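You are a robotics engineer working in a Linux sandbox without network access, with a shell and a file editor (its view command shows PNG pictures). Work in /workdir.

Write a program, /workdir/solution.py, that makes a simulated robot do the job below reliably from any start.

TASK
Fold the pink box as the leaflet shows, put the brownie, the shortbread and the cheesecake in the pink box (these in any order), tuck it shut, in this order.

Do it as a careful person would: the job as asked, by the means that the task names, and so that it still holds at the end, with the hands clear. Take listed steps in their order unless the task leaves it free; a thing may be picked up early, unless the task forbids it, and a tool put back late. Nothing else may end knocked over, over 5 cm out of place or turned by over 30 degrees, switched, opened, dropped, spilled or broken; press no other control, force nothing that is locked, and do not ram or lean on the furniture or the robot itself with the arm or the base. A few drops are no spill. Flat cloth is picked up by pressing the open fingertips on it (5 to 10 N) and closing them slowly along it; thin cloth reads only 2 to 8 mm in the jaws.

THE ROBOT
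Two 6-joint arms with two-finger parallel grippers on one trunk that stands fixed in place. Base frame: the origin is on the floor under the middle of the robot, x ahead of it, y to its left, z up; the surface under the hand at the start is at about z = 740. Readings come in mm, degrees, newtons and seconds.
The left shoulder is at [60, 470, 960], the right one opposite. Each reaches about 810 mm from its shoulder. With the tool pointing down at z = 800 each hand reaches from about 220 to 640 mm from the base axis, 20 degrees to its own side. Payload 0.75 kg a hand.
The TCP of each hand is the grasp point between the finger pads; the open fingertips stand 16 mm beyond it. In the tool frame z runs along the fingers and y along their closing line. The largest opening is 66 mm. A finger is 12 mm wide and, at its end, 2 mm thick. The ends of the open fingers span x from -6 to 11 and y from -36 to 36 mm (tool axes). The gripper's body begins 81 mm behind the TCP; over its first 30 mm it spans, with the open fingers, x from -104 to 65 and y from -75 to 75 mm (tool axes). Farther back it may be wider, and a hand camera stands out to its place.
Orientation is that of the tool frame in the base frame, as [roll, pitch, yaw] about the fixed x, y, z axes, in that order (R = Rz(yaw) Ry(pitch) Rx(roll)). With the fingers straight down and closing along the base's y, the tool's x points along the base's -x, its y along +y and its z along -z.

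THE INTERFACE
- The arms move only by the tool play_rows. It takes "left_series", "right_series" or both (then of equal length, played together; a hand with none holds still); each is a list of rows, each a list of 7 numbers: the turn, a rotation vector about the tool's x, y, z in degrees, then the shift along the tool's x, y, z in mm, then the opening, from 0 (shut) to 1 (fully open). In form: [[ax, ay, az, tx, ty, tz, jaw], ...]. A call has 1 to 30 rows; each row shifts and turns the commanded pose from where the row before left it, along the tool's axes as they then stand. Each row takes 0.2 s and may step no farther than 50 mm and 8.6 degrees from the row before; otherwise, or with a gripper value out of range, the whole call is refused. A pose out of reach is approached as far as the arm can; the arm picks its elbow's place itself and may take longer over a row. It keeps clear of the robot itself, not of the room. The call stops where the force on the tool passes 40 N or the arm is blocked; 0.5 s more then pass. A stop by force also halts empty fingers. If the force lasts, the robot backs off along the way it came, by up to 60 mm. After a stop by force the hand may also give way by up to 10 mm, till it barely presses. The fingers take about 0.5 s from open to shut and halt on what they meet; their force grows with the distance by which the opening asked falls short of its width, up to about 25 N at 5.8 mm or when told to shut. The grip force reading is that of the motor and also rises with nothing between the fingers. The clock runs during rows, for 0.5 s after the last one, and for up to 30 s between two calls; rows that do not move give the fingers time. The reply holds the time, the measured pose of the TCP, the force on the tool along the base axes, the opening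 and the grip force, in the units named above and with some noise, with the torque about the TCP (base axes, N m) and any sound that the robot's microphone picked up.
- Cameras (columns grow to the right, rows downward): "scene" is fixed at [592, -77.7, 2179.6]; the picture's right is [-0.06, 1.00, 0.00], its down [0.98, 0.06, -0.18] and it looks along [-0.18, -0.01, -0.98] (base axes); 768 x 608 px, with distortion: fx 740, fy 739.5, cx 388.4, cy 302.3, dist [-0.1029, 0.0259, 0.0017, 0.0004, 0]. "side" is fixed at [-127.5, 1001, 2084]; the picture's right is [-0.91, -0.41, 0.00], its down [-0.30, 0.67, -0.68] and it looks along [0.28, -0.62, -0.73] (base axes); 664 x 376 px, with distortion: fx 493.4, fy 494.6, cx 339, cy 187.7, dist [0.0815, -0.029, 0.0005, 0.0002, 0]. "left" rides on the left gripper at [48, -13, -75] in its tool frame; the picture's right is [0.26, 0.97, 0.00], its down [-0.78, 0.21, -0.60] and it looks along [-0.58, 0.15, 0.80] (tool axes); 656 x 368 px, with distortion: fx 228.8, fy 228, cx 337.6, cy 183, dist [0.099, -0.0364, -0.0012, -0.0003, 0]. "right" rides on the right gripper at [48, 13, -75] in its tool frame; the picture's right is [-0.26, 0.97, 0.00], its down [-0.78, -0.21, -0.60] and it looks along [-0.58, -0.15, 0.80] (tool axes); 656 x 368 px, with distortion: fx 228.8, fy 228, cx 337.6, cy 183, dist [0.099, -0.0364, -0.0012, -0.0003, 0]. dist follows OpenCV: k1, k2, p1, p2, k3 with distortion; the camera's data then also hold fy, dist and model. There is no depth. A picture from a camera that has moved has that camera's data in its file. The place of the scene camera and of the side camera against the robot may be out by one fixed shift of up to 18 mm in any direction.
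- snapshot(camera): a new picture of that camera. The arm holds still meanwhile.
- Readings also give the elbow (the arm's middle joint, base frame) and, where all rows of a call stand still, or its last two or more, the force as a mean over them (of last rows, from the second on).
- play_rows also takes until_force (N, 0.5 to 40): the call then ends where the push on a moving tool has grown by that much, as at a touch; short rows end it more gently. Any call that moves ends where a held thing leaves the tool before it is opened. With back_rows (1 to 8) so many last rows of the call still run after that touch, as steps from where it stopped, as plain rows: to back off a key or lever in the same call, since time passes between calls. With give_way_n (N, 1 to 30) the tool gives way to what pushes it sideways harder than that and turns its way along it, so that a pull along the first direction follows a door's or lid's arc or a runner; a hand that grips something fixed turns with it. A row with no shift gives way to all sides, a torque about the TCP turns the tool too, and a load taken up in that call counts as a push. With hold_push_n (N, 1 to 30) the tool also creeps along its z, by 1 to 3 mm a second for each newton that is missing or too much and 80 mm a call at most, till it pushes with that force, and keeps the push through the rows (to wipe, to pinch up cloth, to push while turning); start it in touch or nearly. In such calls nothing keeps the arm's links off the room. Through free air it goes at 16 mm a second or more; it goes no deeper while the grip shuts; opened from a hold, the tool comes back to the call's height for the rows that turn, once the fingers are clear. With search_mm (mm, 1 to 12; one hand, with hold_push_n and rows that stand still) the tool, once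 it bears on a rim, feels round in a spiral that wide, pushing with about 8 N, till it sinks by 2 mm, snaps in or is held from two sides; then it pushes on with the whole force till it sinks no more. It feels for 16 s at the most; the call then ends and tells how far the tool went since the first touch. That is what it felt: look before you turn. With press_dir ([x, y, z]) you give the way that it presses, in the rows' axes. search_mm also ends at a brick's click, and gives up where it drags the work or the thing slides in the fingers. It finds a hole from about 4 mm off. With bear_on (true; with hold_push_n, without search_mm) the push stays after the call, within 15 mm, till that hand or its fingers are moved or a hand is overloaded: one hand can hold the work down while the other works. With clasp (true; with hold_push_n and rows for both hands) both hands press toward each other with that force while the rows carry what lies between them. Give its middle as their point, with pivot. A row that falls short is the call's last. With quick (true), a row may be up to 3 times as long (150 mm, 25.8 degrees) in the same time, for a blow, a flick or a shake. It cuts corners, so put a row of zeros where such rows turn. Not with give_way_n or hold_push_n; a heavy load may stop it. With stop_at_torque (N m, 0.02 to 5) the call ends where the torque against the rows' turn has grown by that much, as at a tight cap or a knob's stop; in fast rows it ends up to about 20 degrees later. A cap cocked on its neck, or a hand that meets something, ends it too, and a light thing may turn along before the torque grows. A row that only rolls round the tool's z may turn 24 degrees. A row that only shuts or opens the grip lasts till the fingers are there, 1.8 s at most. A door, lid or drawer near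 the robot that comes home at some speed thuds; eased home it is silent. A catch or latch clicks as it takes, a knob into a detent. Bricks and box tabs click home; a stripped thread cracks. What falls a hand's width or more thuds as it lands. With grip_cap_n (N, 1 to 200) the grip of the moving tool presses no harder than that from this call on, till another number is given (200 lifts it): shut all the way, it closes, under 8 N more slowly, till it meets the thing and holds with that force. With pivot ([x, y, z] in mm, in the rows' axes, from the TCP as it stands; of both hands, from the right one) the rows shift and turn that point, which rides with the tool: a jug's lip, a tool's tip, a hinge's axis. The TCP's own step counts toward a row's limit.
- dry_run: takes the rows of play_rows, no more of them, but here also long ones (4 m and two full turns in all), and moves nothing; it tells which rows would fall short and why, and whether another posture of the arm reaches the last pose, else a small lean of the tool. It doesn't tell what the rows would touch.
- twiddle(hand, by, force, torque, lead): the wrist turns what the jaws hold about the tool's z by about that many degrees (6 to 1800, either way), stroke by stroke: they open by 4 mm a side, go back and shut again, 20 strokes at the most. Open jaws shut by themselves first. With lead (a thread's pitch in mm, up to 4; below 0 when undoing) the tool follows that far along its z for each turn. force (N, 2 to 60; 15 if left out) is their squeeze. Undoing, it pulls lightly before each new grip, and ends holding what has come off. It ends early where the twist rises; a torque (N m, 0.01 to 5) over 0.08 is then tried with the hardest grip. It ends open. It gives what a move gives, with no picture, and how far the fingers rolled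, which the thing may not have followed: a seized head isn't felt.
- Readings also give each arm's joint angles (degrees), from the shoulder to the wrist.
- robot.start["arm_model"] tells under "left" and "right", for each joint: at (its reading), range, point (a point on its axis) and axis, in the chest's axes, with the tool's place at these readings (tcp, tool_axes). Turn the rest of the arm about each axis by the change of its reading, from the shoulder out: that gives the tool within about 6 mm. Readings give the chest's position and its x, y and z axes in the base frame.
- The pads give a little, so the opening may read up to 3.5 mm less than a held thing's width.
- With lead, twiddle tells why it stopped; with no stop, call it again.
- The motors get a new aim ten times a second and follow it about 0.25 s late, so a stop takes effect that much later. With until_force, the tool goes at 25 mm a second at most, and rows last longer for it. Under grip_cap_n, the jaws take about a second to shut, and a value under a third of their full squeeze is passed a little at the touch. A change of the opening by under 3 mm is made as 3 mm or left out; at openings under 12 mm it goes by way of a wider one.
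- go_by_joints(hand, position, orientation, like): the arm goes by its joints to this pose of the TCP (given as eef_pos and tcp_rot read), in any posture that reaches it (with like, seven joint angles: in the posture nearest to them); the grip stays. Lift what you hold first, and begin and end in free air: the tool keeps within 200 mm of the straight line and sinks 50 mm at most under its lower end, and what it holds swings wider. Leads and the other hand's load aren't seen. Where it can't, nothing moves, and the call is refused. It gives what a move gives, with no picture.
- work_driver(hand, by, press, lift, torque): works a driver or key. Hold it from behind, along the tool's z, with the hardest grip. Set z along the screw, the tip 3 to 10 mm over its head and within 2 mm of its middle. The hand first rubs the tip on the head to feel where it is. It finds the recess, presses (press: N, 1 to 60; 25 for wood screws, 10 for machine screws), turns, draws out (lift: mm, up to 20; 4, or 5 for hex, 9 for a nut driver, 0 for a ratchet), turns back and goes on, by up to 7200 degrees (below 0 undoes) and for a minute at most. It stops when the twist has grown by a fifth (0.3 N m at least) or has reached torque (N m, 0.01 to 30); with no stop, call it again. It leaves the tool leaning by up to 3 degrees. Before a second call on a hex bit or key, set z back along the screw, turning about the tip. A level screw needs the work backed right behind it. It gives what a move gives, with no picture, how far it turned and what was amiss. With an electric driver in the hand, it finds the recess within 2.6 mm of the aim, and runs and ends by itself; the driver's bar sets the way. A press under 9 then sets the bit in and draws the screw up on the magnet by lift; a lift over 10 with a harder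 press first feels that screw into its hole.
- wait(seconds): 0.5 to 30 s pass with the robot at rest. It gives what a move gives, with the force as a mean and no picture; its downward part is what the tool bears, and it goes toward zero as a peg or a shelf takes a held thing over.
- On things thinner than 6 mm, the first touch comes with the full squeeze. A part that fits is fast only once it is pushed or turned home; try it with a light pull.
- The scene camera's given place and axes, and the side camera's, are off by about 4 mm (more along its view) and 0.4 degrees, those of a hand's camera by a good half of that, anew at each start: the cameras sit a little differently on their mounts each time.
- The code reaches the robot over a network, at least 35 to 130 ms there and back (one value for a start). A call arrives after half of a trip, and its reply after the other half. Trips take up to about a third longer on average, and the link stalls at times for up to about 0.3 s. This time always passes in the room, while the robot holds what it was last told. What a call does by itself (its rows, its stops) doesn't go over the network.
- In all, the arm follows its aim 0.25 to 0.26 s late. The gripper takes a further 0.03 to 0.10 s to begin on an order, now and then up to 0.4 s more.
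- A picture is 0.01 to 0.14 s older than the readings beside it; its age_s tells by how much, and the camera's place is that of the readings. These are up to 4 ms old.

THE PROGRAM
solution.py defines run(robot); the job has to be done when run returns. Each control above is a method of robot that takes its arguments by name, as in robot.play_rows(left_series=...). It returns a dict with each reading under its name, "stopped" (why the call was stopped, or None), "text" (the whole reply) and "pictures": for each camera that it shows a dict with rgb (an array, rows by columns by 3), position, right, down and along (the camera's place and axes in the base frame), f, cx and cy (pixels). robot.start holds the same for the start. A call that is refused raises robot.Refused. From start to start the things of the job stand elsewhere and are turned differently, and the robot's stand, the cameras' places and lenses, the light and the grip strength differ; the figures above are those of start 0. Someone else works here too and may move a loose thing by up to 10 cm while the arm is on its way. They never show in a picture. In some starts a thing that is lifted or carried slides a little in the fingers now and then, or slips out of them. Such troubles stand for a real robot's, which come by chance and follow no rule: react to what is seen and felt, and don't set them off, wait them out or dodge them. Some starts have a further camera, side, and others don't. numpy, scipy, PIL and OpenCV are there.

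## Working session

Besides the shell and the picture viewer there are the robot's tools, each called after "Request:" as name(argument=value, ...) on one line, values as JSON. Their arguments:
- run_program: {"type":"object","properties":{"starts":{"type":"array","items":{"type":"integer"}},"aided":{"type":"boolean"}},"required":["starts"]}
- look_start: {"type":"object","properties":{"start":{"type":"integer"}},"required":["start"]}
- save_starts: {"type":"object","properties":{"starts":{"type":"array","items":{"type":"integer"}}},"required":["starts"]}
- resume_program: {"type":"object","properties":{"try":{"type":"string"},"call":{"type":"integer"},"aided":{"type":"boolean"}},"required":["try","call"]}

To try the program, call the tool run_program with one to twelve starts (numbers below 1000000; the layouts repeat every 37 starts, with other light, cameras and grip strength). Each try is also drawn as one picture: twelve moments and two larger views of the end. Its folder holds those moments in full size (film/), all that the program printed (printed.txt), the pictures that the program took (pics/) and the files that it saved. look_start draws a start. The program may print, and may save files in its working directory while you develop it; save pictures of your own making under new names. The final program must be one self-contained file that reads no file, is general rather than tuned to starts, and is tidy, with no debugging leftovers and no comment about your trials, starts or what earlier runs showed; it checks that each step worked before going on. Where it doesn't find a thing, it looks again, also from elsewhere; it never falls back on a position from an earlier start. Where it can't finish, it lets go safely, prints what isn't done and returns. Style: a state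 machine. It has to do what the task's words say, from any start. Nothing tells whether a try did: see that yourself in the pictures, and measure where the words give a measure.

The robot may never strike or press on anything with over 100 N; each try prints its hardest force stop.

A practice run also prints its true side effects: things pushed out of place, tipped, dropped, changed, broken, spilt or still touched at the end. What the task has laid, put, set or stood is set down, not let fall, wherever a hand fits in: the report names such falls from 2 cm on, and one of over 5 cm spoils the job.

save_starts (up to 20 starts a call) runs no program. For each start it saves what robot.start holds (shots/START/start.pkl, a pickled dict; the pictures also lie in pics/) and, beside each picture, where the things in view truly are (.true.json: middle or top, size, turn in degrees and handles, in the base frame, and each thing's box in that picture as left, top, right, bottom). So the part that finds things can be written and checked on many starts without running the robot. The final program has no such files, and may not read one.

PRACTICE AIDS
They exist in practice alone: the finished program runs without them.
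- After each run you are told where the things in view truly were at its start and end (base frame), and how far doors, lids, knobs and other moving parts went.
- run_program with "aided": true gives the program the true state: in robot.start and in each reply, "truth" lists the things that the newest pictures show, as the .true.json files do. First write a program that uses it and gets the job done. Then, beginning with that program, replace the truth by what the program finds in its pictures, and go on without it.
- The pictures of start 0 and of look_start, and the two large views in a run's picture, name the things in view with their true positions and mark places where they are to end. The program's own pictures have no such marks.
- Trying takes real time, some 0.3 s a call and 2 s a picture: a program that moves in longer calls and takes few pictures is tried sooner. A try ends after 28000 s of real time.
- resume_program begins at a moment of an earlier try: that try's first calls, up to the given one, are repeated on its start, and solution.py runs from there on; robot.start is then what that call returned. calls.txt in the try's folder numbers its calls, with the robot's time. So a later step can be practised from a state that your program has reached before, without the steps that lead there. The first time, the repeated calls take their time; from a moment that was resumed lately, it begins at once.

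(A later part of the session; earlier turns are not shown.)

Request:
run_program(starts=[52,43,53,50,77,46,65,66,42,54,41,38], aided=true)

```text
start 52: the program ran to its end; ended at 2662 s after 1084 calls; force stops 0; side effects: none; picture: runs/088_start52/film.png
truly, at the start (base frame, mm): pink box middle [431.0, -188.0, 741.0], turned -178.0 degrees; brownie middle [577.0, 93.0, 751.0], turned -35.0 degrees; pink box inside top [431.0, -190.0, 743.0], turned -178.0 degrees; shortbread middle [484.0, 121.0, 749.0], turned -127.0 degrees; cheesecake middle [659.0, 113.0, 751.0], turned 102.0 degrees; pink box right side middle [314.0, -192.0, 741.0], turned to 0.0 degrees (shut 90.0, open 0.0); pink box right back ear middle [318.0, -314.0, 741.0], turned to 0.0 degrees (shut 90.0, open 0.0); pink box back wall middle [435.0, -310.0, 741.0], turned to -0.0 degrees (shut 90.0, open 0.0); pink box right front ear middle [311.0, -69.0, 741.0], turned to -0.0 degrees (shut 90.0, open 0.0); pink box front wall middle [427.0, -66.0, 741.0], turned to -0.0 degrees (shut 90.0, open 0.0); pink box wall top middle [427.0, -37.0, 741.0], turned to -0.0 degrees (shut 90.0, open 0.0); pink box left side middle [548.0, -185.0, 741.0], turned to 0.0 degrees (shut 90.0, open 0.0); pink box inner wall middle [426.0, -9.0, 741.0], turned to 0.0 degrees (shut 90.0, open 0.0); pink box left back ear middle [552.0, -306.0, 741.0], turned to 0.0 degrees (shut 90.0, open 0.0); pink box right lid wing middle [332.0, -434.0, 741.0], turned to 0.0 degrees (shut 90.0, open 0.0); pink box lid middle [439.0, -427.0, 741.0], turned to 0.0 degrees (shut 90.0, open 0.0)
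truly, at the end (base frame, mm): pink box middle [366.0, 22.0, 741.0], turned 179.0 degrees; brownie middle [358.0, -8.0, 754.0], turned -1.0 degrees; pink box inside top [366.0, 21.0, 743.0], turned 179.0 degrees; shortbread middle [329.0, 58.0, 752.0], turned -1.0 degrees; cheesecake middle [407.0, 55.0, 754.0], turned 179.0 degrees; pink box wall top middle [367.0, 116.0, 793.0], turned to 80.0 degrees (shut 90.0, open 0.0); pink box right front ear middle [304.0, 117.0, 767.0], turned to 89.6 degrees (shut 90.0, open 0.0); pink box front wall middle [367.0, 119.0, 767.0], turned to 89.5 degrees (shut 90.0, open 0.0)
truly, parts that move: pink box right side turns from 90 (shut) to 0 (open) degrees: 0 at the start, 0 to 134.4 on the way, 89.1 at the end; pink box right back ear turns from 90 (shut) to 0 (open) degrees: 0 at the start, -0.6 to 150.9 on the way, 89.6 at the end; pink box back wall turns from 90 (shut) to 0 (open) degrees: -0 at the start, -0.9 to 90.5 on the way, 89.8 at the end; pink box right front ear turns from 90 (shut) to 0 (open) degrees: -0 at the start, -0.8 to 139 on the way, 89.6 at the end; pink box front wall turns from 90 (shut) to 0 (open) degrees: -0 at the start, -0.7 to 90.6 on the way, 89.5 at the end; pink box wall top turns from 90 (shut) to 0 (open) degrees: -0 at the start, -0 to 81.2 on the way, 80 at the end; pink box left side turns from 90 (shut) to 0 (open) degrees: 0 at the start, 0 to 136.8 on the way, 89.1 at the end; pink box inner wall turns from 90 (shut) to 0 (open) degrees: 0 at the start, 0 to 124.5 on the way, 99.1 at the end
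END None troubles 1 visits 1 1 6 1 5 4 3 2 2 2 5 3 6 3 5 3 2 3 3 2 2 3 calls 1084 sim 2662 real 1555 cpu 150

start 43: the program ran to its end; ended at 850 s after 405 calls; force stops 0; side effects: treat box is still touched; treat box left dust is still touched; treat box right side is still touched; picture: runs/088_start43/film.png
truly, at the start (base frame, mm): pink box middle [341.0, -159.0, 741.0], turned -169.0 degrees; brownie middle [320.0, 125.0, 751.0], turned 178.0 degrees; pink box inside top [341.0, -161.0, 743.0], turned -169.0 degrees; shortbread middle [396.0, 205.0, 749.0], turned 170.0 degrees; cheesecake middle [626.0, 87.0, 751.0], turned -130.0 degrees; pink box front wall middle [316.0, -40.0, 741.0], turned to -0.0 degrees (shut 90.0, open 0.0); pink box right side middle [226.0, -183.0, 741.0], turned to 0.0 degrees (shut 90.0, open 0.0); pink box wall top middle [311.0, -11.0, 741.0], turned to -0.0 degrees (shut 90.0, open 0.0); pink box inner wall middle [305.0, 17.0, 741.0], turned to 0.0 degrees (shut 90.0, open 0.0); pink box left side middle [455.0, -136.0, 741.0], turned to 0.0 degrees (shut 90.0, open 0.0); pink box right front ear middle [202.0, -63.0, 741.0], turned to -0.0 degrees (shut 90.0, open 0.0); pink box back wall middle [365.0, -279.0, 741.0], turned to -0.0 degrees (shut 90.0, open 0.0); pink box left front ear middle [431.0, -16.0, 741.0], turned to -0.0 degrees (shut 90.0, open 0.0); pink box right back ear middle [250.0, -302.0, 741.0], turned to 0.0 degrees (shut 90.0, open 0.0); pink box left back ear middle [480.0, -256.0, 741.0], turned to 0.0 degrees (shut 90.0, open 0.0); pink box lid middle [388.0, -394.0, 741.0], turned to 0.0 degrees (shut 90.0, open 0.0)
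truly, at the end (base frame, mm): pink box middle [274.0, -565.0, 1089.0], turned 35.0 degrees; brownie middle [346.0, 305.0, 751.0], turned -158.0 degrees; pink box inside top [272.0, -563.0, 1089.0], turned 35.0 degrees; shortbread middle [396.0, 205.0, 749.0], turned 170.0 degrees; cheesecake middle [548.0, 202.0, 751.0], turned -154.0 degrees; pink box right side middle [334.0, -515.0, 1003.0], turned to 19.9 degrees (shut 90.0, open 0.0); pink box right back ear middle [229.0, -486.0, 947.0], turned to 0.2 degrees (shut 90.0, open 0.0); pink box back wall middle [170.0, -542.0, 1030.0], turned to -15.5 degrees (shut 90.0, open 0.0); pink box right lid wing middle [156.0, -422.0, 939.0], turned to 1.1 degrees (shut 90.0, open 0.0); pink box right front ear middle [438.0, -544.0, 1060.0], turned to 0.6 degrees (shut 90.0, open 0.0); pink box lid middle [102.0, -464.0, 1021.0], turned to 67.7 degrees (shut 90.0, open 0.0); pink box left side middle [225.0, -576.0, 1174.0], turned to 82.2 degrees (shut 90.0, open 0.0); pink box front wall middle [378.0, -593.0, 1146.0], turned to 0.5 degrees (shut 90.0, open 0.0); pink box left back ear middle [121.0, -547.0, 1117.0], turned to 1.1 degrees (shut 90.0, open 0.0); pink box wall top middle [403.0, -600.0, 1159.0], turned to 1.0 degrees (shut 90.0, open 0.0); pink box inner wall middle [427.0, -605.0, 1173.0], turned to 1.0 degrees (shut 90.0, open 0.0)
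truly, parts that move: pink box front wall turns from 90 (shut) to 0 (open) degrees: -0 at the start, -0 to 2.1 on the way, 0.5 at the end; pink box right side turns from 90 (shut) to 0 (open) degrees: 0 at the start, 0 to 48.6 on the way, 19.9 at the end; pink box wall top turns from 90 (shut) to 0 (open) degrees: -0 at the start, -0 to 2 on the way, 1 at the end; pink box inner wall turns from 90 (shut) to 0 (open) degrees: 0 at the start, 0 to 1.9 on the way, 1 at the end; pink box left side turns from 90 (shut) to 0 (open) degrees: 0 at the start, 0 to 137.6 on the way, 82.2 at the end; pink box right front ear turns from 90 (shut) to 0 (open) degrees: -0 at the start, -0 to 1.3 on the way, 0.6 at the end; pink box back wall turns from 90 (shut) to 0 (open) degrees: -0 at the start, -56.8 to 2.6 on the way, -15.5 at the end; pink box left front ear turns from 90 (shut) to 0 (open) degrees: -0 at the start, -4.4 to 0.1 on the way, -0.8 at the end
Not done: raise the near side, turn in the far back ear, turn in the near back ear, turn in the near front ear, turn in the far front ear, raise the inner wall, lock the front wall, raise the far wing, raise the flap, raise the near wing, square the near back ear, square the far back ear, raise the back wall, put in the cheesecake, put in the shortbread, put in the brownie, tuck the box shut
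END raise the near side troubles 22 visits 1 1 4 4 4 24 calls 405 sim 850 real 560 cpu 82

start 53: the program ran to its end; ended at 2684 s after 1107 calls; force stops 0; side effects: none; picture: runs/088_start53/film.png
truly, at the start (base frame, mm): pink box middle [363.0, -134.0, 741.0], turned 146.0 degrees; brownie middle [313.0, 125.0, 751.0], turned 6.0 degrees; pink box inside top [362.0, -135.0, 743.0], turned 146.0 degrees; shortbread middle [378.0, 209.0, 749.0], turned -156.0 degrees; cheesecake middle [615.0, 99.0, 751.0], turned 53.0 degrees; pink box left side middle [460.0, -199.0, 741.0], turned to 0.0 degrees (shut 90.0, open 0.0); pink box back wall middle [294.0, -235.0, 741.0], turned to -0.0 degrees (shut 90.0, open 0.0); pink box front wall middle [431.0, -32.0, 741.0], turned to -0.0 degrees (shut 90.0, open 0.0); pink box left back ear middle [392.0, -300.0, 741.0], turned to 0.0 degrees (shut 90.0, open 0.0); pink box right side middle [266.0, -68.0, 741.0], turned to 0.0 degrees (shut 90.0, open 0.0); pink box left front ear middle [528.0, -98.0, 741.0], turned to -0.0 degrees (shut 90.0, open 0.0); pink box wall top middle [447.0, -8.0, 741.0], turned to -0.0 degrees (shut 90.0, open 0.0); pink box right back ear middle [198.0, -169.0, 741.0], turned to 0.0 degrees (shut 90.0, open 0.0); pink box inner wall middle [463.0, 15.0, 741.0], turned to -0.0 degrees (shut 90.0, open 0.0); pink box right front ear middle [334.0, 33.0, 741.0], turned to -0.0 degrees (shut 90.0, open 0.0); pink box lid middle [229.0, -332.0, 741.0], turned to -0.0 degrees (shut 90.0, open 0.0)
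truly, at the end (base frame, mm): pink box middle [364.0, 25.0, 741.0], turned 178.0 degrees; brownie middle [357.0, -4.0, 754.0], turned 88.0 degrees; pink box inside top [364.0, 23.0, 743.0], turned 178.0 degrees; shortbread middle [326.0, 60.0, 752.0], turned -2.0 degrees; cheesecake middle [404.0, 58.0, 754.0], turned 178.0 degrees; pink box wall top middle [367.0, 118.0, 793.0], turned to 81.5 degrees (shut 90.0, open 0.0); pink box right front ear middle [304.0, 120.0, 767.0], turned to 89.6 degrees (shut 90.0, open 0.0); brass vane wheel middle [624.0, 680.0, 805.0], turned -90.0 degrees; pink box front wall middle [367.0, 122.0, 767.0], turned to 89.5 degrees (shut 90.0, open 0.0)
truly, parts that move: pink box left side turns from 90 (shut) to 0 (open) degrees: 0 at the start, 0 to 137.3 on the way, 89.3 at the end; pink box back wall turns from 90 (shut) to 0 (open) degrees: -0 at the start, -1 to 90.5 on the way, 87.1 at the end; pink box front wall turns from 90 (shut) to 0 (open) degrees: -0 at the start, -0.2 to 90.6 on the way, 89.5 at the end; pink box left back ear turns from 90 (shut) to 0 (open) degrees: 0 at the start, -4.1 to 154.1 on the way, 89.4 at the end; pink box right side turns from 90 (shut) to 0 (open) degrees: 0 at the start, 0 to 135.6 on the way, 89.3 at the end; pink box left front ear turns from 90 (shut) to 0 (open) degrees: -0 at the start, -3.9 to 141.8 on the way, 89.6 at the end; pink box wall top turns from 90 (shut) to 0 (open) degrees: -0 at the start, -0 to 82.7 on the way, 81.5 at the end; pink box right back ear turns from 90 (shut) to 0 (open) degrees: 0 at the start, -1.6 to 154 on the way, 89.4 at the end
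END None troubles 0 visits 1 1 5 4 4 4 3 2 2 2 5 3 5 3 5 3 2 3 3 2 2 4 calls 1107 sim 2684 real 1566 cpu 141

start 50: the program ran to its end; ended at 2913 s after 1214 calls; force stops 0; side effects: none; picture: runs/088_start50/film.png
truly, at the start (base frame, mm): pink box middle [459.0, -42.0, 741.0], turned 170.0 degrees; brownie middle [465.0, 293.0, 751.0], turned 30.0 degrees; pink box inside top [459.0, -44.0, 743.0], turned 170.0 degrees; shortbread middle [652.0, 140.0, 749.0], turned 83.0 degrees; cheesecake middle [331.0, 176.0, 751.0], turned 175.0 degrees; pink box inner wall middle [492.0, 134.0, 741.0], turned to 0.0 degrees (shut 90.0, open 0.0); pink box wall top middle [487.0, 106.0, 741.0], turned to -0.0 degrees (shut 90.0, open 0.0); pink box right front ear middle [367.0, 99.0, 741.0], turned to -0.0 degrees (shut 90.0, open 0.0); pink box front wall middle [482.0, 78.0, 741.0], turned to -0.0 degrees (shut 90.0, open 0.0); pink box right back ear middle [322.0, -141.0, 741.0], turned to 0.0 degrees (shut 90.0, open 0.0); pink box right side middle [344.0, -21.0, 741.0], turned to 0.0 degrees (shut 90.0, open 0.0); pink box left front ear middle [597.0, 57.0, 741.0], turned to -0.0 degrees (shut 90.0, open 0.0); pink box back wall middle [437.0, -162.0, 741.0], turned to -0.0 degrees (shut 90.0, open 0.0); pink box right lid wing middle [310.0, -261.0, 741.0], turned to 0.0 degrees (shut 90.0, open 0.0); pink box lid middle [416.0, -278.0, 741.0], turned to 0.0 degrees (shut 90.0, open 0.0); pink box left side middle [575.0, -64.0, 741.0], turned to 0.0 degrees (shut 90.0, open 0.0)
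truly, at the end (base frame, mm): pink box middle [368.0, 29.0, 741.0], turned -179.0 degrees; brownie middle [360.0, -3.0, 754.0], turned 91.0 degrees; pink box inside top [368.0, 27.0, 743.0], turned -179.0 degrees; shortbread middle [331.0, 62.0, 752.0], turned -180.0 degrees; cheesecake middle [407.0, 63.0, 754.0], turned 1.0 degrees; pink box wall top middle [366.0, 122.0, 793.0], turned to 80.3 degrees (shut 90.0, open 0.0); pink box right front ear middle [304.0, 121.0, 767.0], turned to 89.6 degrees (shut 90.0, open 0.0); pink box front wall middle [366.0, 126.0, 767.0], turned to 89.5 degrees (shut 90.0, open 0.0); pink box inner wall middle [367.0, 119.0, 769.0], turned to 98.8 degrees (shut 90.0, open 0.0)
truly, parts that move: pink box inner wall turns from 90 (shut) to 0 (open) degrees: 0 at the start, 0 to 125.1 on the way, 98.8 at the end; pink box wall top turns from 90 (shut) to 0 (open) degrees: -0 at the start, -0.1 to 81.6 on the way, 80.3 at the end; pink box right front ear turns from 90 (shut) to 0 (open) degrees: -0 at the start, -6.2 to 140 on the way, 89.6 at the end; pink box front wall turns from 90 (shut) to 0 (open) degrees: -0 at the start, -0.2 to 90.6 on the way, 89.5 at the end; pink box right back ear turns from 90 (shut) to 0 (open) degrees: 0 at the start, -6.3 to 153.7 on the way, 89.6 at the end; pink box right side turns from 90 (shut) to 0 (open) degrees: 0 at the start, 0 to 138.7 on the way, 89.3 at the end; pink box left front ear turns from 90 (shut) to 0 (open) degrees: -0 at the start, -4.4 to 137 on the way, 89.6 at the end; pink box back wall turns from 90 (shut) to 0 (open) degrees: -0 at the start, -1.2 to 90.5 on the way, 89.7 at the end
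END None troubles 1 visits 1 1 4 4 5 4 3 2 2 2 5 3 6 3 5 3 2 3 3 3 2 4 calls 1214 sim 2913 real 1581 cpu 116

start 77: the program ran to its end; ended at 2703 s after 1123 calls; force stops 0; side effects: none; picture: runs/088_start77/film.png
truly, at the start (base frame, mm): pink box middle [353.0, -283.0, 741.0], turned 177.0 degrees; brownie middle [332.0, 76.0, 751.0], turned 149.0 degrees; pink box inside top [353.0, -285.0, 743.0], turned 177.0 degrees; shortbread middle [510.0, 84.0, 749.0], turned -118.0 degrees; cheesecake middle [572.0, -79.0, 751.0], turned -32.0 degrees; pink box inner wall middle [362.0, -104.0, 741.0], turned to 0.0 degrees (shut 90.0, open 0.0); pink box wall top middle [361.0, -132.0, 741.0], turned to -0.0 degrees (shut 90.0, open 0.0); pink box left side middle [470.0, -289.0, 741.0], turned to 0.0 degrees (shut 90.0, open 0.0); pink box front wall middle [359.0, -161.0, 741.0], turned to -0.0 degrees (shut 90.0, open 0.0); pink box back wall middle [347.0, -405.0, 741.0], turned to -0.0 degrees (shut 90.0, open 0.0); pink box right front ear middle [243.0, -155.0, 741.0], turned to -0.0 degrees (shut 90.0, open 0.0); pink box left back ear middle [464.0, -411.0, 741.0], turned to 0.0 degrees (shut 90.0, open 0.0); pink box left front ear middle [476.0, -167.0, 741.0], turned to -0.0 degrees (shut 90.0, open 0.0); pink box right side middle [236.0, -277.0, 741.0], turned to 0.0 degrees (shut 90.0, open 0.0); pink box right back ear middle [230.0, -399.0, 741.0], turned to 0.0 degrees (shut 90.0, open 0.0); pink box lid middle [341.0, -522.0, 741.0], turned to 0.0 degrees (shut 90.0, open 0.0)
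truly, at the end (base frame, mm): pink box middle [367.0, 21.0, 741.0], turned 178.0 degrees; brownie middle [359.0, -8.0, 754.0], turned 178.0 degrees; pink box inside top [367.0, 20.0, 743.0], turned 178.0 degrees; shortbread middle [330.0, 57.0, 752.0], turned -2.0 degrees; cheesecake middle [406.0, 54.0, 754.0], turned 178.0 degrees; steel bell bracket middle [509.0, 700.0, 779.0], turned -90.0 degrees; brass vane wheel middle [624.0, 580.0, 805.0], turned -90.0 degrees; chime parts board middle [586.0, 635.0, 786.0], turned -90.0 degrees; pink box wall top middle [370.0, 115.0, 793.0], turned to 79.6 degrees (shut 90.0, open 0.0)
truly, parts that move: pink box inner wall turns from 90 (shut) to 0 (open) degrees: 0 at the start, 0 to 125 on the way, 99.5 at the end; pink box wall top turns from 90 (shut) to 0 (open) degrees: -0 at the start, -0 to 80.7 on the way, 79.6 at the end; pink box left side turns from 90 (shut) to 0 (open) degrees: 0 at the start, 0 to 138.7 on the way, 89 at the end; pink box front wall turns from 90 (shut) to 0 (open) degrees: -0 at the start, -0.2 to 90.5 on the way, 89.5 at the end; pink box back wall turns from 90 (shut) to 0 (open) degrees: -0 at the start, -1.1 to 90.5 on the way, 90.1 at the end; pink box right front ear turns from 90 (shut) to 0 (open) degrees: -0 at the start, -4.5 to 140.3 on the way, 89.6 at the end; pink box left back ear turns from 90 (shut) to 0 (open) degrees: 0 at the start, -6.3 to 153.2 on the way, 89.6 at the end; pink box left front ear turns from 90 (shut) to 0 (open) degrees: -0 at the start, -6.1 to 136.5 on the way, 89.6 at the end
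END None troubles 1 visits 1 1 8 1 5 5 3 2 2 2 4 3 6 3 5 3 2 3 3 2 2 3 calls 1123 sim 2703 real 1493 cpu 120

start 46: the program ran to its end; ended at 3403 s after 1465 calls; force stops 1, the hardest at 40 N; side effects: none; picture: runs/088_start46/film.png
truly, at the start (base frame, mm): pink box middle [426.0, -46.0, 741.0], turned 168.0 degrees; brownie middle [314.0, 182.0, 751.0], turned -22.0 degrees; pink box inside top [426.0, -48.0, 743.0], turned 168.0 degrees; shortbread middle [375.0, 311.0, 749.0], turned 7.0 degrees; cheesecake middle [639.0, 284.0, 751.0], turned -113.0 degrees; pink box right side middle [311.0, -22.0, 741.0], turned to 0.0 degrees (shut 90.0, open 0.0); pink box right back ear middle [287.0, -141.0, 741.0], turned to 0.0 degrees (shut 90.0, open 0.0); pink box right front ear middle [337.0, 98.0, 741.0], turned to -0.0 degrees (shut 90.0, open 0.0); pink box back wall middle [401.0, -166.0, 741.0], turned to -0.0 degrees (shut 90.0, open 0.0); pink box front wall middle [451.0, 73.0, 741.0], turned to -0.0 degrees (shut 90.0, open 0.0); pink box wall top middle [457.0, 102.0, 741.0], turned to -0.0 degrees (shut 90.0, open 0.0); pink box right lid wing middle [271.0, -262.0, 741.0], turned to 0.0 degrees (shut 90.0, open 0.0); pink box inner wall middle [463.0, 130.0, 741.0], turned to 0.0 degrees (shut 90.0, open 0.0); pink box left side middle [541.0, -70.0, 741.0], turned to 0.0 degrees (shut 90.0, open 0.0); pink box lid middle [377.0, -280.0, 741.0], turned to 0.0 degrees (shut 90.0, open 0.0); pink box left back ear middle [516.0, -189.0, 741.0], turned to 0.0 degrees (shut 90.0, open 0.0)
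truly, at the end (base frame, mm): pink box middle [376.0, 25.0, 741.0], turned -180.0 degrees; brownie middle [461.0, 233.0, 751.0], turned -4.0 degrees; pink box inside top [376.0, 23.0, 743.0], turned -180.0 degrees; shortbread middle [335.0, 59.0, 752.0], turned -180.0 degrees; cheesecake middle [415.0, 55.0, 754.0], turned 0.0 degrees; pink box lid flap middle [377.0, -269.0, 885.0], turned to 62.9 degrees (shut 90.0, open 0.0); pink box right lid wing middle [292.0, -186.0, 836.0], turned to 95.7 degrees (shut 90.0, open 0.0); pink box lid middle [377.0, -193.0, 817.0], turned to -1.4 degrees (shut 90.0, open 0.0); pink box left lid wing middle [463.0, -185.0, 836.0], turned to 93.3 degrees (shut 90.0, open 0.0); pink box wall top middle [375.0, 118.0, 793.0], turned to 81.3 degrees (shut 90.0, open 0.0); pink box right front ear middle [313.0, 118.0, 768.0], turned to 89.6 degrees (shut 90.0, open 0.0); pink box front wall middle [375.0, 122.0, 767.0], turned to 89.5 degrees (shut 90.0, open 0.0); pink box inner wall middle [375.0, 115.0, 768.0], turned to 97.8 degrees (shut 90.0, open 0.0)
truly, parts that move: pink box right side turns from 90 (shut) to 0 (open) degrees: 0 at the start, 0 to 138.8 on the way, 88.8 at the end; pink box right back ear turns from 90 (shut) to 0 (open) degrees: 0 at the start, -6.5 to 150.2 on the way, 89.6 at the end; pink box right front ear turns from 90 (shut) to 0 (open) degrees: -0 at the start, -6.3 to 139.8 on the way, 89.6 at the end; pink box back wall turns from 90 (shut) to 0 (open) degrees: -0 at the start, -1.2 to 88 on the way, 32.7 at the end; pink box front wall turns from 90 (shut) to 0 (open) degrees: -0 at the start, -0.6 to 90.6 on the way, 89.5 at the end; pink box wall top turns from 90 (shut) to 0 (open) degrees: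 -0 at the start, -0.1 to 83.4 on the way, 81.3 at the end; pink box right lid wing turns from 90 (shut) to 0 (open) degrees: 0 at the start, 0 to 160 on the way, 95.7 at the end; pink box inner wall turns from 90 (shut) to 0 (open) degrees: 0 at the start, -0.1 to 124.6 on the way, 97.8 at the end
Not done: put in the brownie, tuck the box shut
END put in the brownie troubles 28 visits 1 1 6 4 5 4 3 2 2 2 5 3 6 3 6 3 2 3 3 2 24 calls 1465 sim 3403 real 1738 cpu 130

start 65: the program ran to its end; ended at 2749 s after 1151 calls; force stops 0; side effects: none; picture: runs/088_start65/film.png
truly, at the start (base frame, mm): pink box middle [391.0, -136.0, 741.0], turned 173.0 degrees; brownie middle [310.0, 288.0, 751.0], turned 165.0 degrees; pink box inside top [391.0, -138.0, 743.0], turned 173.0 degrees; shortbread middle [572.0, 90.0, 749.0], turned 61.0 degrees; cheesecake middle [412.0, 207.0, 751.0], turned -18.0 degrees; pink box front wall middle [406.0, -15.0, 741.0], turned to -0.0 degrees (shut 90.0, open 0.0); pink box right side middle [275.0, -122.0, 741.0], turned to 0.0 degrees (shut 90.0, open 0.0); pink box right front ear middle [290.0, 0.0, 741.0], turned to -0.0 degrees (shut 90.0, open 0.0); pink box wall top middle [410.0, 14.0, 741.0], turned to -0.0 degrees (shut 90.0, open 0.0); pink box inner wall middle [413.0, 42.0, 741.0], turned to 0.0 degrees (shut 90.0, open 0.0); pink box left side middle [507.0, -151.0, 741.0], turned to 0.0 degrees (shut 90.0, open 0.0); pink box left front ear middle [522.0, -29.0, 741.0], turned to -0.0 degrees (shut 90.0, open 0.0); pink box back wall middle [376.0, -258.0, 741.0], turned to -0.0 degrees (shut 90.0, open 0.0); pink box right back ear middle [260.0, -243.0, 741.0], turned to 0.0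 degrees (shut 90.0, open 0.0); pink box left back ear middle [492.0, -272.0, 741.0], turned to 0.0 degrees (shut 90.0, open 0.0); pink box lid middle [361.0, -374.0, 741.0], turned to 0.0 degrees (shut 90.0, open 0.0)
truly, at the end (base frame, mm): pink box middle [364.0, 18.0, 741.0], turned 177.0 degrees; brownie middle [356.0, -15.0, 754.0], turned 177.0 degrees; pink box inside top [364.0, 17.0, 743.0], turned 177.0 degrees; shortbread middle [326.0, 56.0, 752.0], turned 177.0 degrees; cheesecake middle [409.0, 49.0, 754.0], turned -3.0 degrees; brass vane wheel middle [574.0, 730.0, 805.0], turned -90.0 degrees; pink box wall top middle [368.0, 112.0, 793.0], turned to 80.0 degrees (shut 90.0, open 0.0); pink box right front ear middle [306.0, 115.0, 768.0], turned to 89.6 degrees (shut 90.0, open 0.0)
truly, parts that move: pink box front wall turns from 90 (shut) to 0 (open) degrees: -0 at the start, -1.2 to 90.6 on the way, 89.5 at the end; pink box right side turns from 90 (shut) to 0 (open) degrees: 0 at the start, 0 to 138.1 on the way, 89 at the end; pink box right front ear turns from 90 (shut) to 0 (open) degrees: -0 at the start, -5.3 to 137.6 on the way, 89.6 at the end; pink box wall top turns from 90 (shut) to 0 (open) degrees: -0 at the start, -0.1 to 81.2 on the way, 80 at the end; pink box inner wall turns from 90 (shut) to 0 (open) degrees: 0 at the start, 0 to 124.8 on the way, 99.1 at the end; pink box left side turns from 90 (shut) to 0 (open) degrees: 0 at the start, 0 to 137.9 on the way, 89 at the end; pink box left front ear turns from 90 (shut) to 0 (open) degrees: -0 at the start, -4.9 to 140.3 on the way, 89.6 at the end; pink box back wall turns from 90 (shut) to 0 (open) degrees: -0 at the start, -1.7 to 90.5 on the way, 89.8 at the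 end
END None troubles 2 visits 1 1 3 2 5 4 3 2 2 2 5 3 7 4 5 3 2 3 3 4 2 3 calls 1151 sim 2749 real 1587 cpu 146

start 66: the program ran to its end; ended at 2685 s after 1080 calls; force stops 0; side effects: none; picture: runs/088_start66/film.png
truly, at the start (base frame, mm): pink box middle [464.0, -276.0, 741.0], turned 171.0 degrees; brownie middle [357.0, 201.0, 751.0], turned 121.0 degrees; pink box inside top [463.0, -278.0, 743.0], turned 171.0 degrees; shortbread middle [317.0, 85.0, 749.0], turned 93.0 degrees; cheesecake middle [463.0, 9.0, 751.0], turned -135.0 degrees; pink box right side middle [348.0, -257.0, 741.0], turned to 0.0 degrees (shut 90.0, open 0.0); pink box back wall middle [444.0, -397.0, 741.0], turned to -0.0 degrees (shut 90.0, open 0.0); pink box right back ear middle [328.0, -377.0, 741.0], turned to 0.0 degrees (shut 90.0, open 0.0); pink box left side middle [579.0, -295.0, 741.0], turned to 0.0 degrees (shut 90.0, open 0.0); pink box front wall middle [484.0, -155.0, 741.0], turned to -0.0 degrees (shut 90.0, open 0.0); pink box right front ear middle [368.0, -136.0, 741.0], turned to -0.0 degrees (shut 90.0, open 0.0); pink box left back ear middle [559.0, -415.0, 741.0], turned to 0.0 degrees (shut 90.0, open 0.0); pink box wall top middle [488.0, -127.0, 741.0], turned to -0.0 degrees (shut 90.0, open 0.0); pink box inner wall middle [493.0, -99.0, 741.0], turned to 0.0 degrees (shut 90.0, open 0.0); pink box lid middle [425.0, -512.0, 741.0], turned to 0.0 degrees (shut 90.0, open 0.0); pink box left front ear middle [599.0, -174.0, 741.0], turned to -0.0 degrees (shut 90.0, open 0.0)
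truly, at the end (base frame, mm): pink box middle [373.0, 16.0, 741.0], turned 180.0 degrees; brownie middle [365.0, -12.0, 754.0], turned 180.0 degrees; pink box inside top [373.0, 14.0, 743.0], turned 180.0 degrees; shortbread middle [337.0, 50.0, 752.0], turned -180.0 degrees; cheesecake middle [411.0, 50.0, 754.0], turned 0.0 degrees; pink box wall top middle [373.0, 109.0, 793.0], turned to 79.9 degrees (shut 90.0, open 0.0); pink box right front ear middle [310.0, 109.0, 767.0], turned to 89.6 degrees (shut 90.0, open 0.0)
truly, parts that move: pink box right side turns from 90 (shut) to 0 (open) degrees: 0 at the start, 0 to 137.4 on the way, 89.1 at the end; pink box back wall turns from 90 (shut) to 0 (open) degrees: -0 at the start, -1.5 to 90.5 on the way, 90 at the end; pink box right back ear turns from 90 (shut) to 0 (open) degrees: 0 at the start, -4.3 to 151.9 on the way, 89.6 at the end; pink box left side turns from 90 (shut) to 0 (open) degrees: 0 at the start, 0 to 134.5 on the way, 89.1 at the end; pink box front wall turns from 90 (shut) to 0 (open) degrees: -0 at the start, -0.9 to 90.6 on the way, 89.5 at the end; pink box right front ear turns from 90 (shut) to 0 (open) degrees: -0 at the start, -4.2 to 139.2 on the way, 89.6 at the end; pink box left back ear turns from 90 (shut) to 0 (open) degrees: 0 at the start, -0.8 to 152.3 on the way, 89.6 at the end; pink box wall top turns from 90 (shut) to 0 (open) degrees: -0 at the start, -0 to 81.2 on the way, 79.9 at the end
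END None troubles 0 visits 1 1 4 2 5 4 3 2 2 2 5 3 6 3 5 3 2 3 3 2 2 3 calls 1080 sim 2685 real 1577 cpu 146

start 42: the program ran to its end; ended at 1172 s after 604 calls; force stops 0; side effects: treat box lid is still touched; treat box left dust is still touched; picture: runs/088_start42/film.png
truly, at the start (base frame, mm): pink box middle [378.0, -94.0, 741.0], turned -175.0 degrees; brownie middle [416.0, 212.0, 751.0], turned -138.0 degrees; pink box inside top [378.0, -96.0, 743.0], turned -175.0 degrees; shortbread middle [358.0, 323.0, 749.0], turned 161.0 degrees; cheesecake middle [648.0, 286.0, 751.0], turned -109.0 degrees; pink box right side middle [262.0, -104.0, 741.0], turned to 0.0 degrees (shut 90.0, open 0.0); pink box front wall middle [368.0, 28.0, 741.0], turned to -0.0 degrees (shut 90.0, open 0.0); pink box right front ear middle [251.0, 18.0, 741.0], turned to -0.0 degrees (shut 90.0, open 0.0); pink box wall top middle [365.0, 56.0, 741.0], turned to -0.0 degrees (shut 90.0, open 0.0); pink box back wall middle [389.0, -216.0, 741.0], turned to -0.0 degrees (shut 90.0, open 0.0); pink box left side middle [495.0, -84.0, 741.0], turned to 0.0 degrees (shut 90.0, open 0.0); pink box inner wall middle [363.0, 85.0, 741.0], turned to 0.0 degrees (shut 90.0, open 0.0); pink box right back ear middle [272.0, -226.0, 741.0], turned to 0.0 degrees (shut 90.0, open 0.0); pink box left front ear middle [484.0, 38.0, 741.0], turned to -0.0 degrees (shut 90.0, open 0.0); pink box left back ear middle [506.0, -205.0, 741.0], turned to 0.0 degrees (shut 90.0, open 0.0); pink box lid middle [399.0, -333.0, 741.0], turned to 0.0 degrees (shut 90.0, open 0.0)
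truly, at the end (base frame, mm): pink box middle [371.0, -398.0, 778.0], turned 44.0 degrees; brownie middle [416.0, 212.0, 751.0], turned -138.0 degrees; pink box inside top [371.0, -396.0, 779.0], turned 44.0 degrees; shortbread middle [358.0, 323.0, 749.0], turned 161.0 degrees; cheesecake middle [592.0, 303.0, 751.0], turned -108.0 degrees; pink box left side middle [314.0, -453.0, 837.0], turned to 80.8 degrees (shut 90.0, open 0.0); pink box left back ear middle [231.0, -364.0, 839.0], turned to 0.7 degrees (shut 90.0, open 0.0); pink box left front ear middle [398.0, -542.0, 834.0], turned to -0.4 degrees (shut 90.0, open 0.0); pink box left lid wing middle [145.0, -286.0, 851.0], turned to 2.1 degrees (shut 90.0, open 0.0); pink box back wall middle [288.0, -309.0, 781.0], turned to 0.6 degrees (shut 90.0, open 0.0); pink box front wall middle [455.0, -487.0, 776.0], turned to 0.9 degrees (shut 90.0, open 0.0); pink box wall top middle [475.0, -507.0, 776.0], turned to 0.6 degrees (shut 90.0, open 0.0); pink box inner wall middle [495.0, -528.0, 776.0], turned to 0.6 degrees (shut 90.0, open 0.0); pink box lid middle [219.0, -220.0, 810.0], turned to 17.6 degrees (shut 90.0, open 0.0); pink box right side middle [451.0, -321.0, 744.0], turned to 20.8 degrees (shut 90.0, open 0.0); pink box right back ear middle [368.0, -233.0, 746.0], turned to 0.1 degrees (shut 90.0, open 0.0)
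truly, parts that move: pink box right side turns from 90 (shut) to 0 (open) degrees: 0 at the start, 0 to 47.2 on the way, 20.8 at the end; pink box front wall turns from 90 (shut) to 0 (open) degrees: -0 at the start, -0 to 1.2 on the way, 0.9 at the end; pink box right front ear turns from 90 (shut) to 0 (open) degrees: -0 at the start, -0.1 to 2.6 on the way, 1.2 at the end; pink box wall top turns from 90 (shut) to 0 (open) degrees: -0 at the start, -0 to 1.3 on the way, 0.6 at the end; pink box back wall turns from 90 (shut) to 0 (open) degrees: -0 at the start, -12.4 to 2.4 on the way, 0.6 at the end; pink box left side turns from 90 (shut) to 0 (open) degrees: 0 at the start, 0 to 138.7 on the way, 80.8 at the end; pink box inner wall turns from 90 (shut) to 0 (open) degrees: 0 at the start, 0 to 1.4 on the way, 0.6 at the end; pink box right back ear turns from 90 (shut) to 0 (open) degrees: 0 at the start, 0 to 0.3 on the way, 0.1 at the end
Not done: raise the near side, turn in the far back ear, turn in the near back ear, turn in the near front ear, turn in the far front ear, raise the inner wall, lock the front wall, raise the far wing, raise the flap, raise the near wing, square the near back ear, square the far back ear, raise the back wall, put in the cheesecake, put in the shortbread, put in the brownie, tuck the box shut
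END raise the near side troubles 22 visits 1 1 2 1 5 24 calls 604 sim 1172 real 814 cpu 128

start 54: the program ran to its end; ended at 2777 s after 1183 calls; force stops 0; side effects: none; picture: runs/088_start54/film.png
truly, at the start (base frame, mm): pink box middle [436.0, -129.0, 741.0], turned 143.0 degrees; brownie middle [329.0, 134.0, 751.0], turned -77.0 degrees; pink box inside top [435.0, -131.0, 743.0], turned 143.0 degrees; shortbread middle [440.0, 207.0, 749.0], turned -77.0 degrees; cheesecake middle [616.0, 141.0, 751.0], turned -109.0 degrees; pink box right side middle [342.0, -59.0, 741.0], turned to 0.0 degrees (shut 90.0, open 0.0); pink box right back ear middle [269.0, -157.0, 741.0], turned to 0.0 degrees (shut 90.0, open 0.0); pink box back wall middle [363.0, -227.0, 741.0], turned to -0.0 degrees (shut 90.0, open 0.0); pink box right front ear middle [416.0, 39.0, 741.0], turned to -0.0 degrees (shut 90.0, open 0.0); pink box front wall middle [509.0, -32.0, 741.0], turned to -0.0 degrees (shut 90.0, open 0.0); pink box right lid wing middle [205.0, -260.0, 741.0], turned to 0.0 degrees (shut 90.0, open 0.0); pink box left side middle [530.0, -200.0, 741.0], turned to 0.0 degrees (shut 90.0, open 0.0); pink box wall top middle [527.0, -8.0, 741.0], turned to -0.0 degrees (shut 90.0, open 0.0); pink box lid middle [293.0, -321.0, 741.0], turned to 0.0 degrees (shut 90.0, open 0.0); pink box left back ear middle [457.0, -297.0, 741.0], turned to 0.0 degrees (shut 90.0, open 0.0); pink box inner wall middle [544.0, 14.0, 741.0], turned to -0.0 degrees (shut 90.0, open 0.0)
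truly, at the end (base frame, mm): pink box middle [367.0, 25.0, 741.0], turned 177.0 degrees; brownie middle [359.0, -5.0, 754.0], turned -3.0 degrees; pink box inside top [367.0, 23.0, 743.0], turned 177.0 degrees; shortbread middle [333.0, 61.0, 752.0], turned -4.0 degrees; cheesecake middle [409.0, 57.0, 754.0], turned -3.0 degrees; pink box wall top middle [372.0, 118.0, 793.0], turned to 80.7 degrees (shut 90.0, open 0.0); pink box front wall middle [372.0, 121.0, 767.0], turned to 89.5 degrees (shut 90.0, open 0.0); pink box inner wall middle [372.0, 114.0, 768.0], turned to 98.4 degrees (shut 90.0, open 0.0); pink box lid flap middle [372.0, 110.0, 772.0], turned to 87.5 degrees (shut 90.0, open 0.0)
truly, parts that move: pink box right side turns from 90 (shut) to 0 (open) degrees: 0 at the start, 0 to 138.5 on the way, 89.2 at the end; pink box right back ear turns from 90 (shut) to 0 (open) degrees: 0 at the start, -6 to 153.6 on the way, 89.7 at the end; pink box back wall turns from 90 (shut) to 0 (open) degrees: -0 at the start, -2.1 to 90.5 on the way, 87.5 at the end; pink box right front ear turns from 90 (shut) to 0 (open) degrees: -0 at the start, -5.8 to 137.1 on the way, 89.6 at the end; pink box front wall turns from 90 (shut) to 0 (open) degrees: -0 at the start, -0.2 to 90.6 on the way, 89.5 at the end; pink box right lid wing turns from 90 (shut) to 0 (open) degrees: 0 at the start, 0 to 156.2 on the way, 92.5 at the end; pink box left side turns from 90 (shut) to 0 (open) degrees: 0 at the start, 0 to 138.1 on the way, 89.2 at the end; pink box wall top turns from 90 (shut) to 0 (open) degrees: -0 at the start, -0 to 82 on the way, 80.7 at the end
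END None troubles 0 visits 1 1 4 4 5 4 3 2 2 2 5 3 6 4 5 3 2 3 3 2 2 4 calls 1183 sim 2777 real 1545 cpu 109

start 41: the program ran to its end; ended at 2758 s after 1137 calls; force stops 0; side effects: none; picture: runs/088_start41/film.png
truly, at the start (base frame, mm): pink box middle [390.0, -278.0, 741.0], turned 154.0 degrees; brownie middle [319.0, 41.0, 751.0], turned -158.0 degrees; pink box inside top [390.0, -279.0, 743.0], turned 154.0 degrees; shortbread middle [480.0, -10.0, 749.0], turned -171.0 degrees; cheesecake middle [427.0, 67.0, 751.0], turned 89.0 degrees; pink box back wall middle [336.0, -387.0, 741.0], turned to -0.0 degrees (shut 90.0, open 0.0); pink box left side middle [495.0, -330.0, 741.0], turned to 0.0 degrees (shut 90.0, open 0.0); pink box right side middle [285.0, -226.0, 741.0], turned to 0.0 degrees (shut 90.0, open 0.0); pink box front wall middle [445.0, -168.0, 741.0], turned to -0.0 degrees (shut 90.0, open 0.0); pink box left back ear middle [441.0, -439.0, 741.0], turned to 0.0 degrees (shut 90.0, open 0.0); pink box right back ear middle [231.0, -335.0, 741.0], turned to 0.0 degrees (shut 90.0, open 0.0); pink box wall top middle [457.0, -142.0, 741.0], turned to -0.0 degrees (shut 90.0, open 0.0); pink box left front ear middle [550.0, -220.0, 741.0], turned to -0.0 degrees (shut 90.0, open 0.0); pink box right front ear middle [340.0, -116.0, 741.0], turned to -0.0 degrees (shut 90.0, open 0.0); pink box inner wall middle [470.0, -117.0, 741.0], turned to 0.0 degrees (shut 90.0, open 0.0); pink box lid middle [284.0, -492.0, 741.0], turned to 0.0 degrees (shut 90.0, open 0.0)
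truly, at the end (base frame, mm): pink box middle [376.0, 21.0, 741.0], turned 180.0 degrees; brownie middle [368.0, -10.0, 754.0], turned -91.0 degrees; pink box inside top [376.0, 19.0, 743.0], turned 180.0 degrees; shortbread middle [337.0, 55.0, 752.0], turned -1.0 degrees; cheesecake middle [417.0, 55.0, 754.0], turned 180.0 degrees; brass vane wheel middle [574.0, 630.0, 805.0], turned -90.0 degrees; chime parts board middle [536.0, 685.0, 786.0], turned -90.0 degrees; pink box wall top middle [376.0, 114.0, 793.0], turned to 80.6 degrees (shut 90.0, open 0.0); pink box right front ear middle [314.0, 115.0, 767.0], turned to 89.6 degrees (shut 90.0, open 0.0)
truly, parts that move: pink box back wall turns from 90 (shut) to 0 (open) degrees: -0 at the start, -1.3 to 90.5 on the way, 87.2 at the end; pink box left side turns from 90 (shut) to 0 (open) degrees: 0 at the start, 0 to 137.4 on the way, 89.2 at the end; pink box right side turns from 90 (shut) to 0 (open) degrees: 0 at the start, 0 to 137.5 on the way, 89.2 at the end; pink box front wall turns from 90 (shut) to 0 (open) degrees: -0 at the start, -1.6 to 90.6 on the way, 89.5 at the end; pink box left back ear turns from 90 (shut) to 0 (open) degrees: 0 at the start, -4.2 to 152.4 on the way, 89.4 at the end; pink box right back ear turns from 90 (shut) to 0 (open) degrees: 0 at the start, -4.5 to 153.4 on the way, 89.4 at the end; pink box wall top turns from 90 (shut) to 0 (open) degrees: -0 at the start, -0.5 to 82.3 on the way, 80.6 at the end; pink box left front ear turns from 90 (shut) to 0 (open) degrees: -0 at the start, -4.1 to 139.6 on the way, 89.6 at the end
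END None troubles 0 visits 1 1 4 4 5 4 3 2 2 2 5 3 6 3 5 3 2 3 3 2 2 4 calls 1137 sim 2758 real 1601 cpu 140

start 38: the program ran to its end; ended at 3062 s after 1203 calls; force stops 0; side effects: none; picture: runs/088_start38/film.png
truly, at the start (base frame, mm): pink box middle [332.0, -191.0, 741.0], turned -174.0 degrees; brownie middle [360.0, 90.0, 751.0], turned 157.0 degrees; pink box inside top [332.0, -193.0, 743.0], turned -174.0 degrees; shortbread middle [550.0, 43.0, 749.0], turned -67.0 degrees; cheesecake middle [395.0, 234.0, 751.0], turned 133.0 degrees; pink box left side middle [448.0, -179.0, 741.0], turned to 0.0 degrees (shut 90.0, open 0.0); pink box front wall middle [319.0, -69.0, 741.0], turned to -0.0 degrees (shut 90.0, open 0.0); pink box back wall middle [344.0, -313.0, 741.0], turned to -0.0 degrees (shut 90.0, open 0.0); pink box left front ear middle [436.0, -57.0, 741.0], turned to -0.0 degrees (shut 90.0, open 0.0); pink box left back ear middle [460.0, -300.0, 741.0], turned to 0.0 degrees (shut 90.0, open 0.0); pink box wall top middle [316.0, -41.0, 741.0], turned to -0.0 degrees (shut 90.0, open 0.0); pink box right side middle [215.0, -203.0, 741.0], turned to 0.0 degrees (shut 90.0, open 0.0); pink box inner wall middle [313.0, -12.0, 741.0], turned to 0.0 degrees (shut 90.0, open 0.0); pink box right front ear middle [203.0, -81.0, 741.0], turned to -0.0 degrees (shut 90.0, open 0.0); pink box right back ear middle [228.0, -324.0, 741.0], turned to 0.0 degrees (shut 90.0, open 0.0); pink box lid middle [356.0, -429.0, 741.0], turned to 0.0 degrees (shut 90.0, open 0.0)
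truly, at the end (base frame, mm): pink box middle [368.0, 7.0, 741.0], turned 178.0 degrees; brownie middle [357.0, -21.0, 754.0], turned 178.0 degrees; pink box inside top [368.0, 6.0, 743.0], turned 178.0 degrees; shortbread middle [327.0, 40.0, 752.0], turned -3.0 degrees; cheesecake middle [406.0, 37.0, 754.0], turned 178.0 degrees; brass vane wheel middle [624.0, 680.0, 805.0], turned -90.0 degrees; pink box wall top middle [371.0, 101.0, 793.0], turned to 81.7 degrees (shut 90.0, open 0.0)
truly, parts that move: pink box left side turns from 90 (shut) to 0 (open) degrees: 0 at the start, 0 to 137.5 on the way, 89.5 at the end; pink box front wall turns from 90 (shut) to 0 (open) degrees: -0 at the start, -0.9 to 91 on the way, 89.5 at the end; pink box back wall turns from 90 (shut) to 0 (open) degrees: -0 at the start, -1.2 to 90.5 on the way, 87.2 at the end; pink box left front ear turns from 90 (shut) to 0 (open) degrees: -0 at the start, -4.3 to 135.5 on the way, 89.6 at the end; pink box left back ear turns from 90 (shut) to 0 (open) degrees: 0 at the start, -4.4 to 156.1 on the way, 89.4 at the end; pink box wall top turns from 90 (shut) to 0 (open) degrees: -0 at the start, -0 to 84.7 on the way, 81.7 at the end; pink box right side turns from 90 (shut) to 0 (open) degrees: 0 at the start, 0 to 137 on the way, 89.5 at the end; pink box inner wall turns from 90 (shut) to 0 (open) degrees: 0 at the start, 0 to 125 on the way, 97.4 at the end
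END None troubles 3 visits 1 1 4 3 5 4 3 2 2 2 5 5 6 4 5 3 2 3 3 2 2 4 calls 1203 sim 3062 real 1644 cpu 147
```

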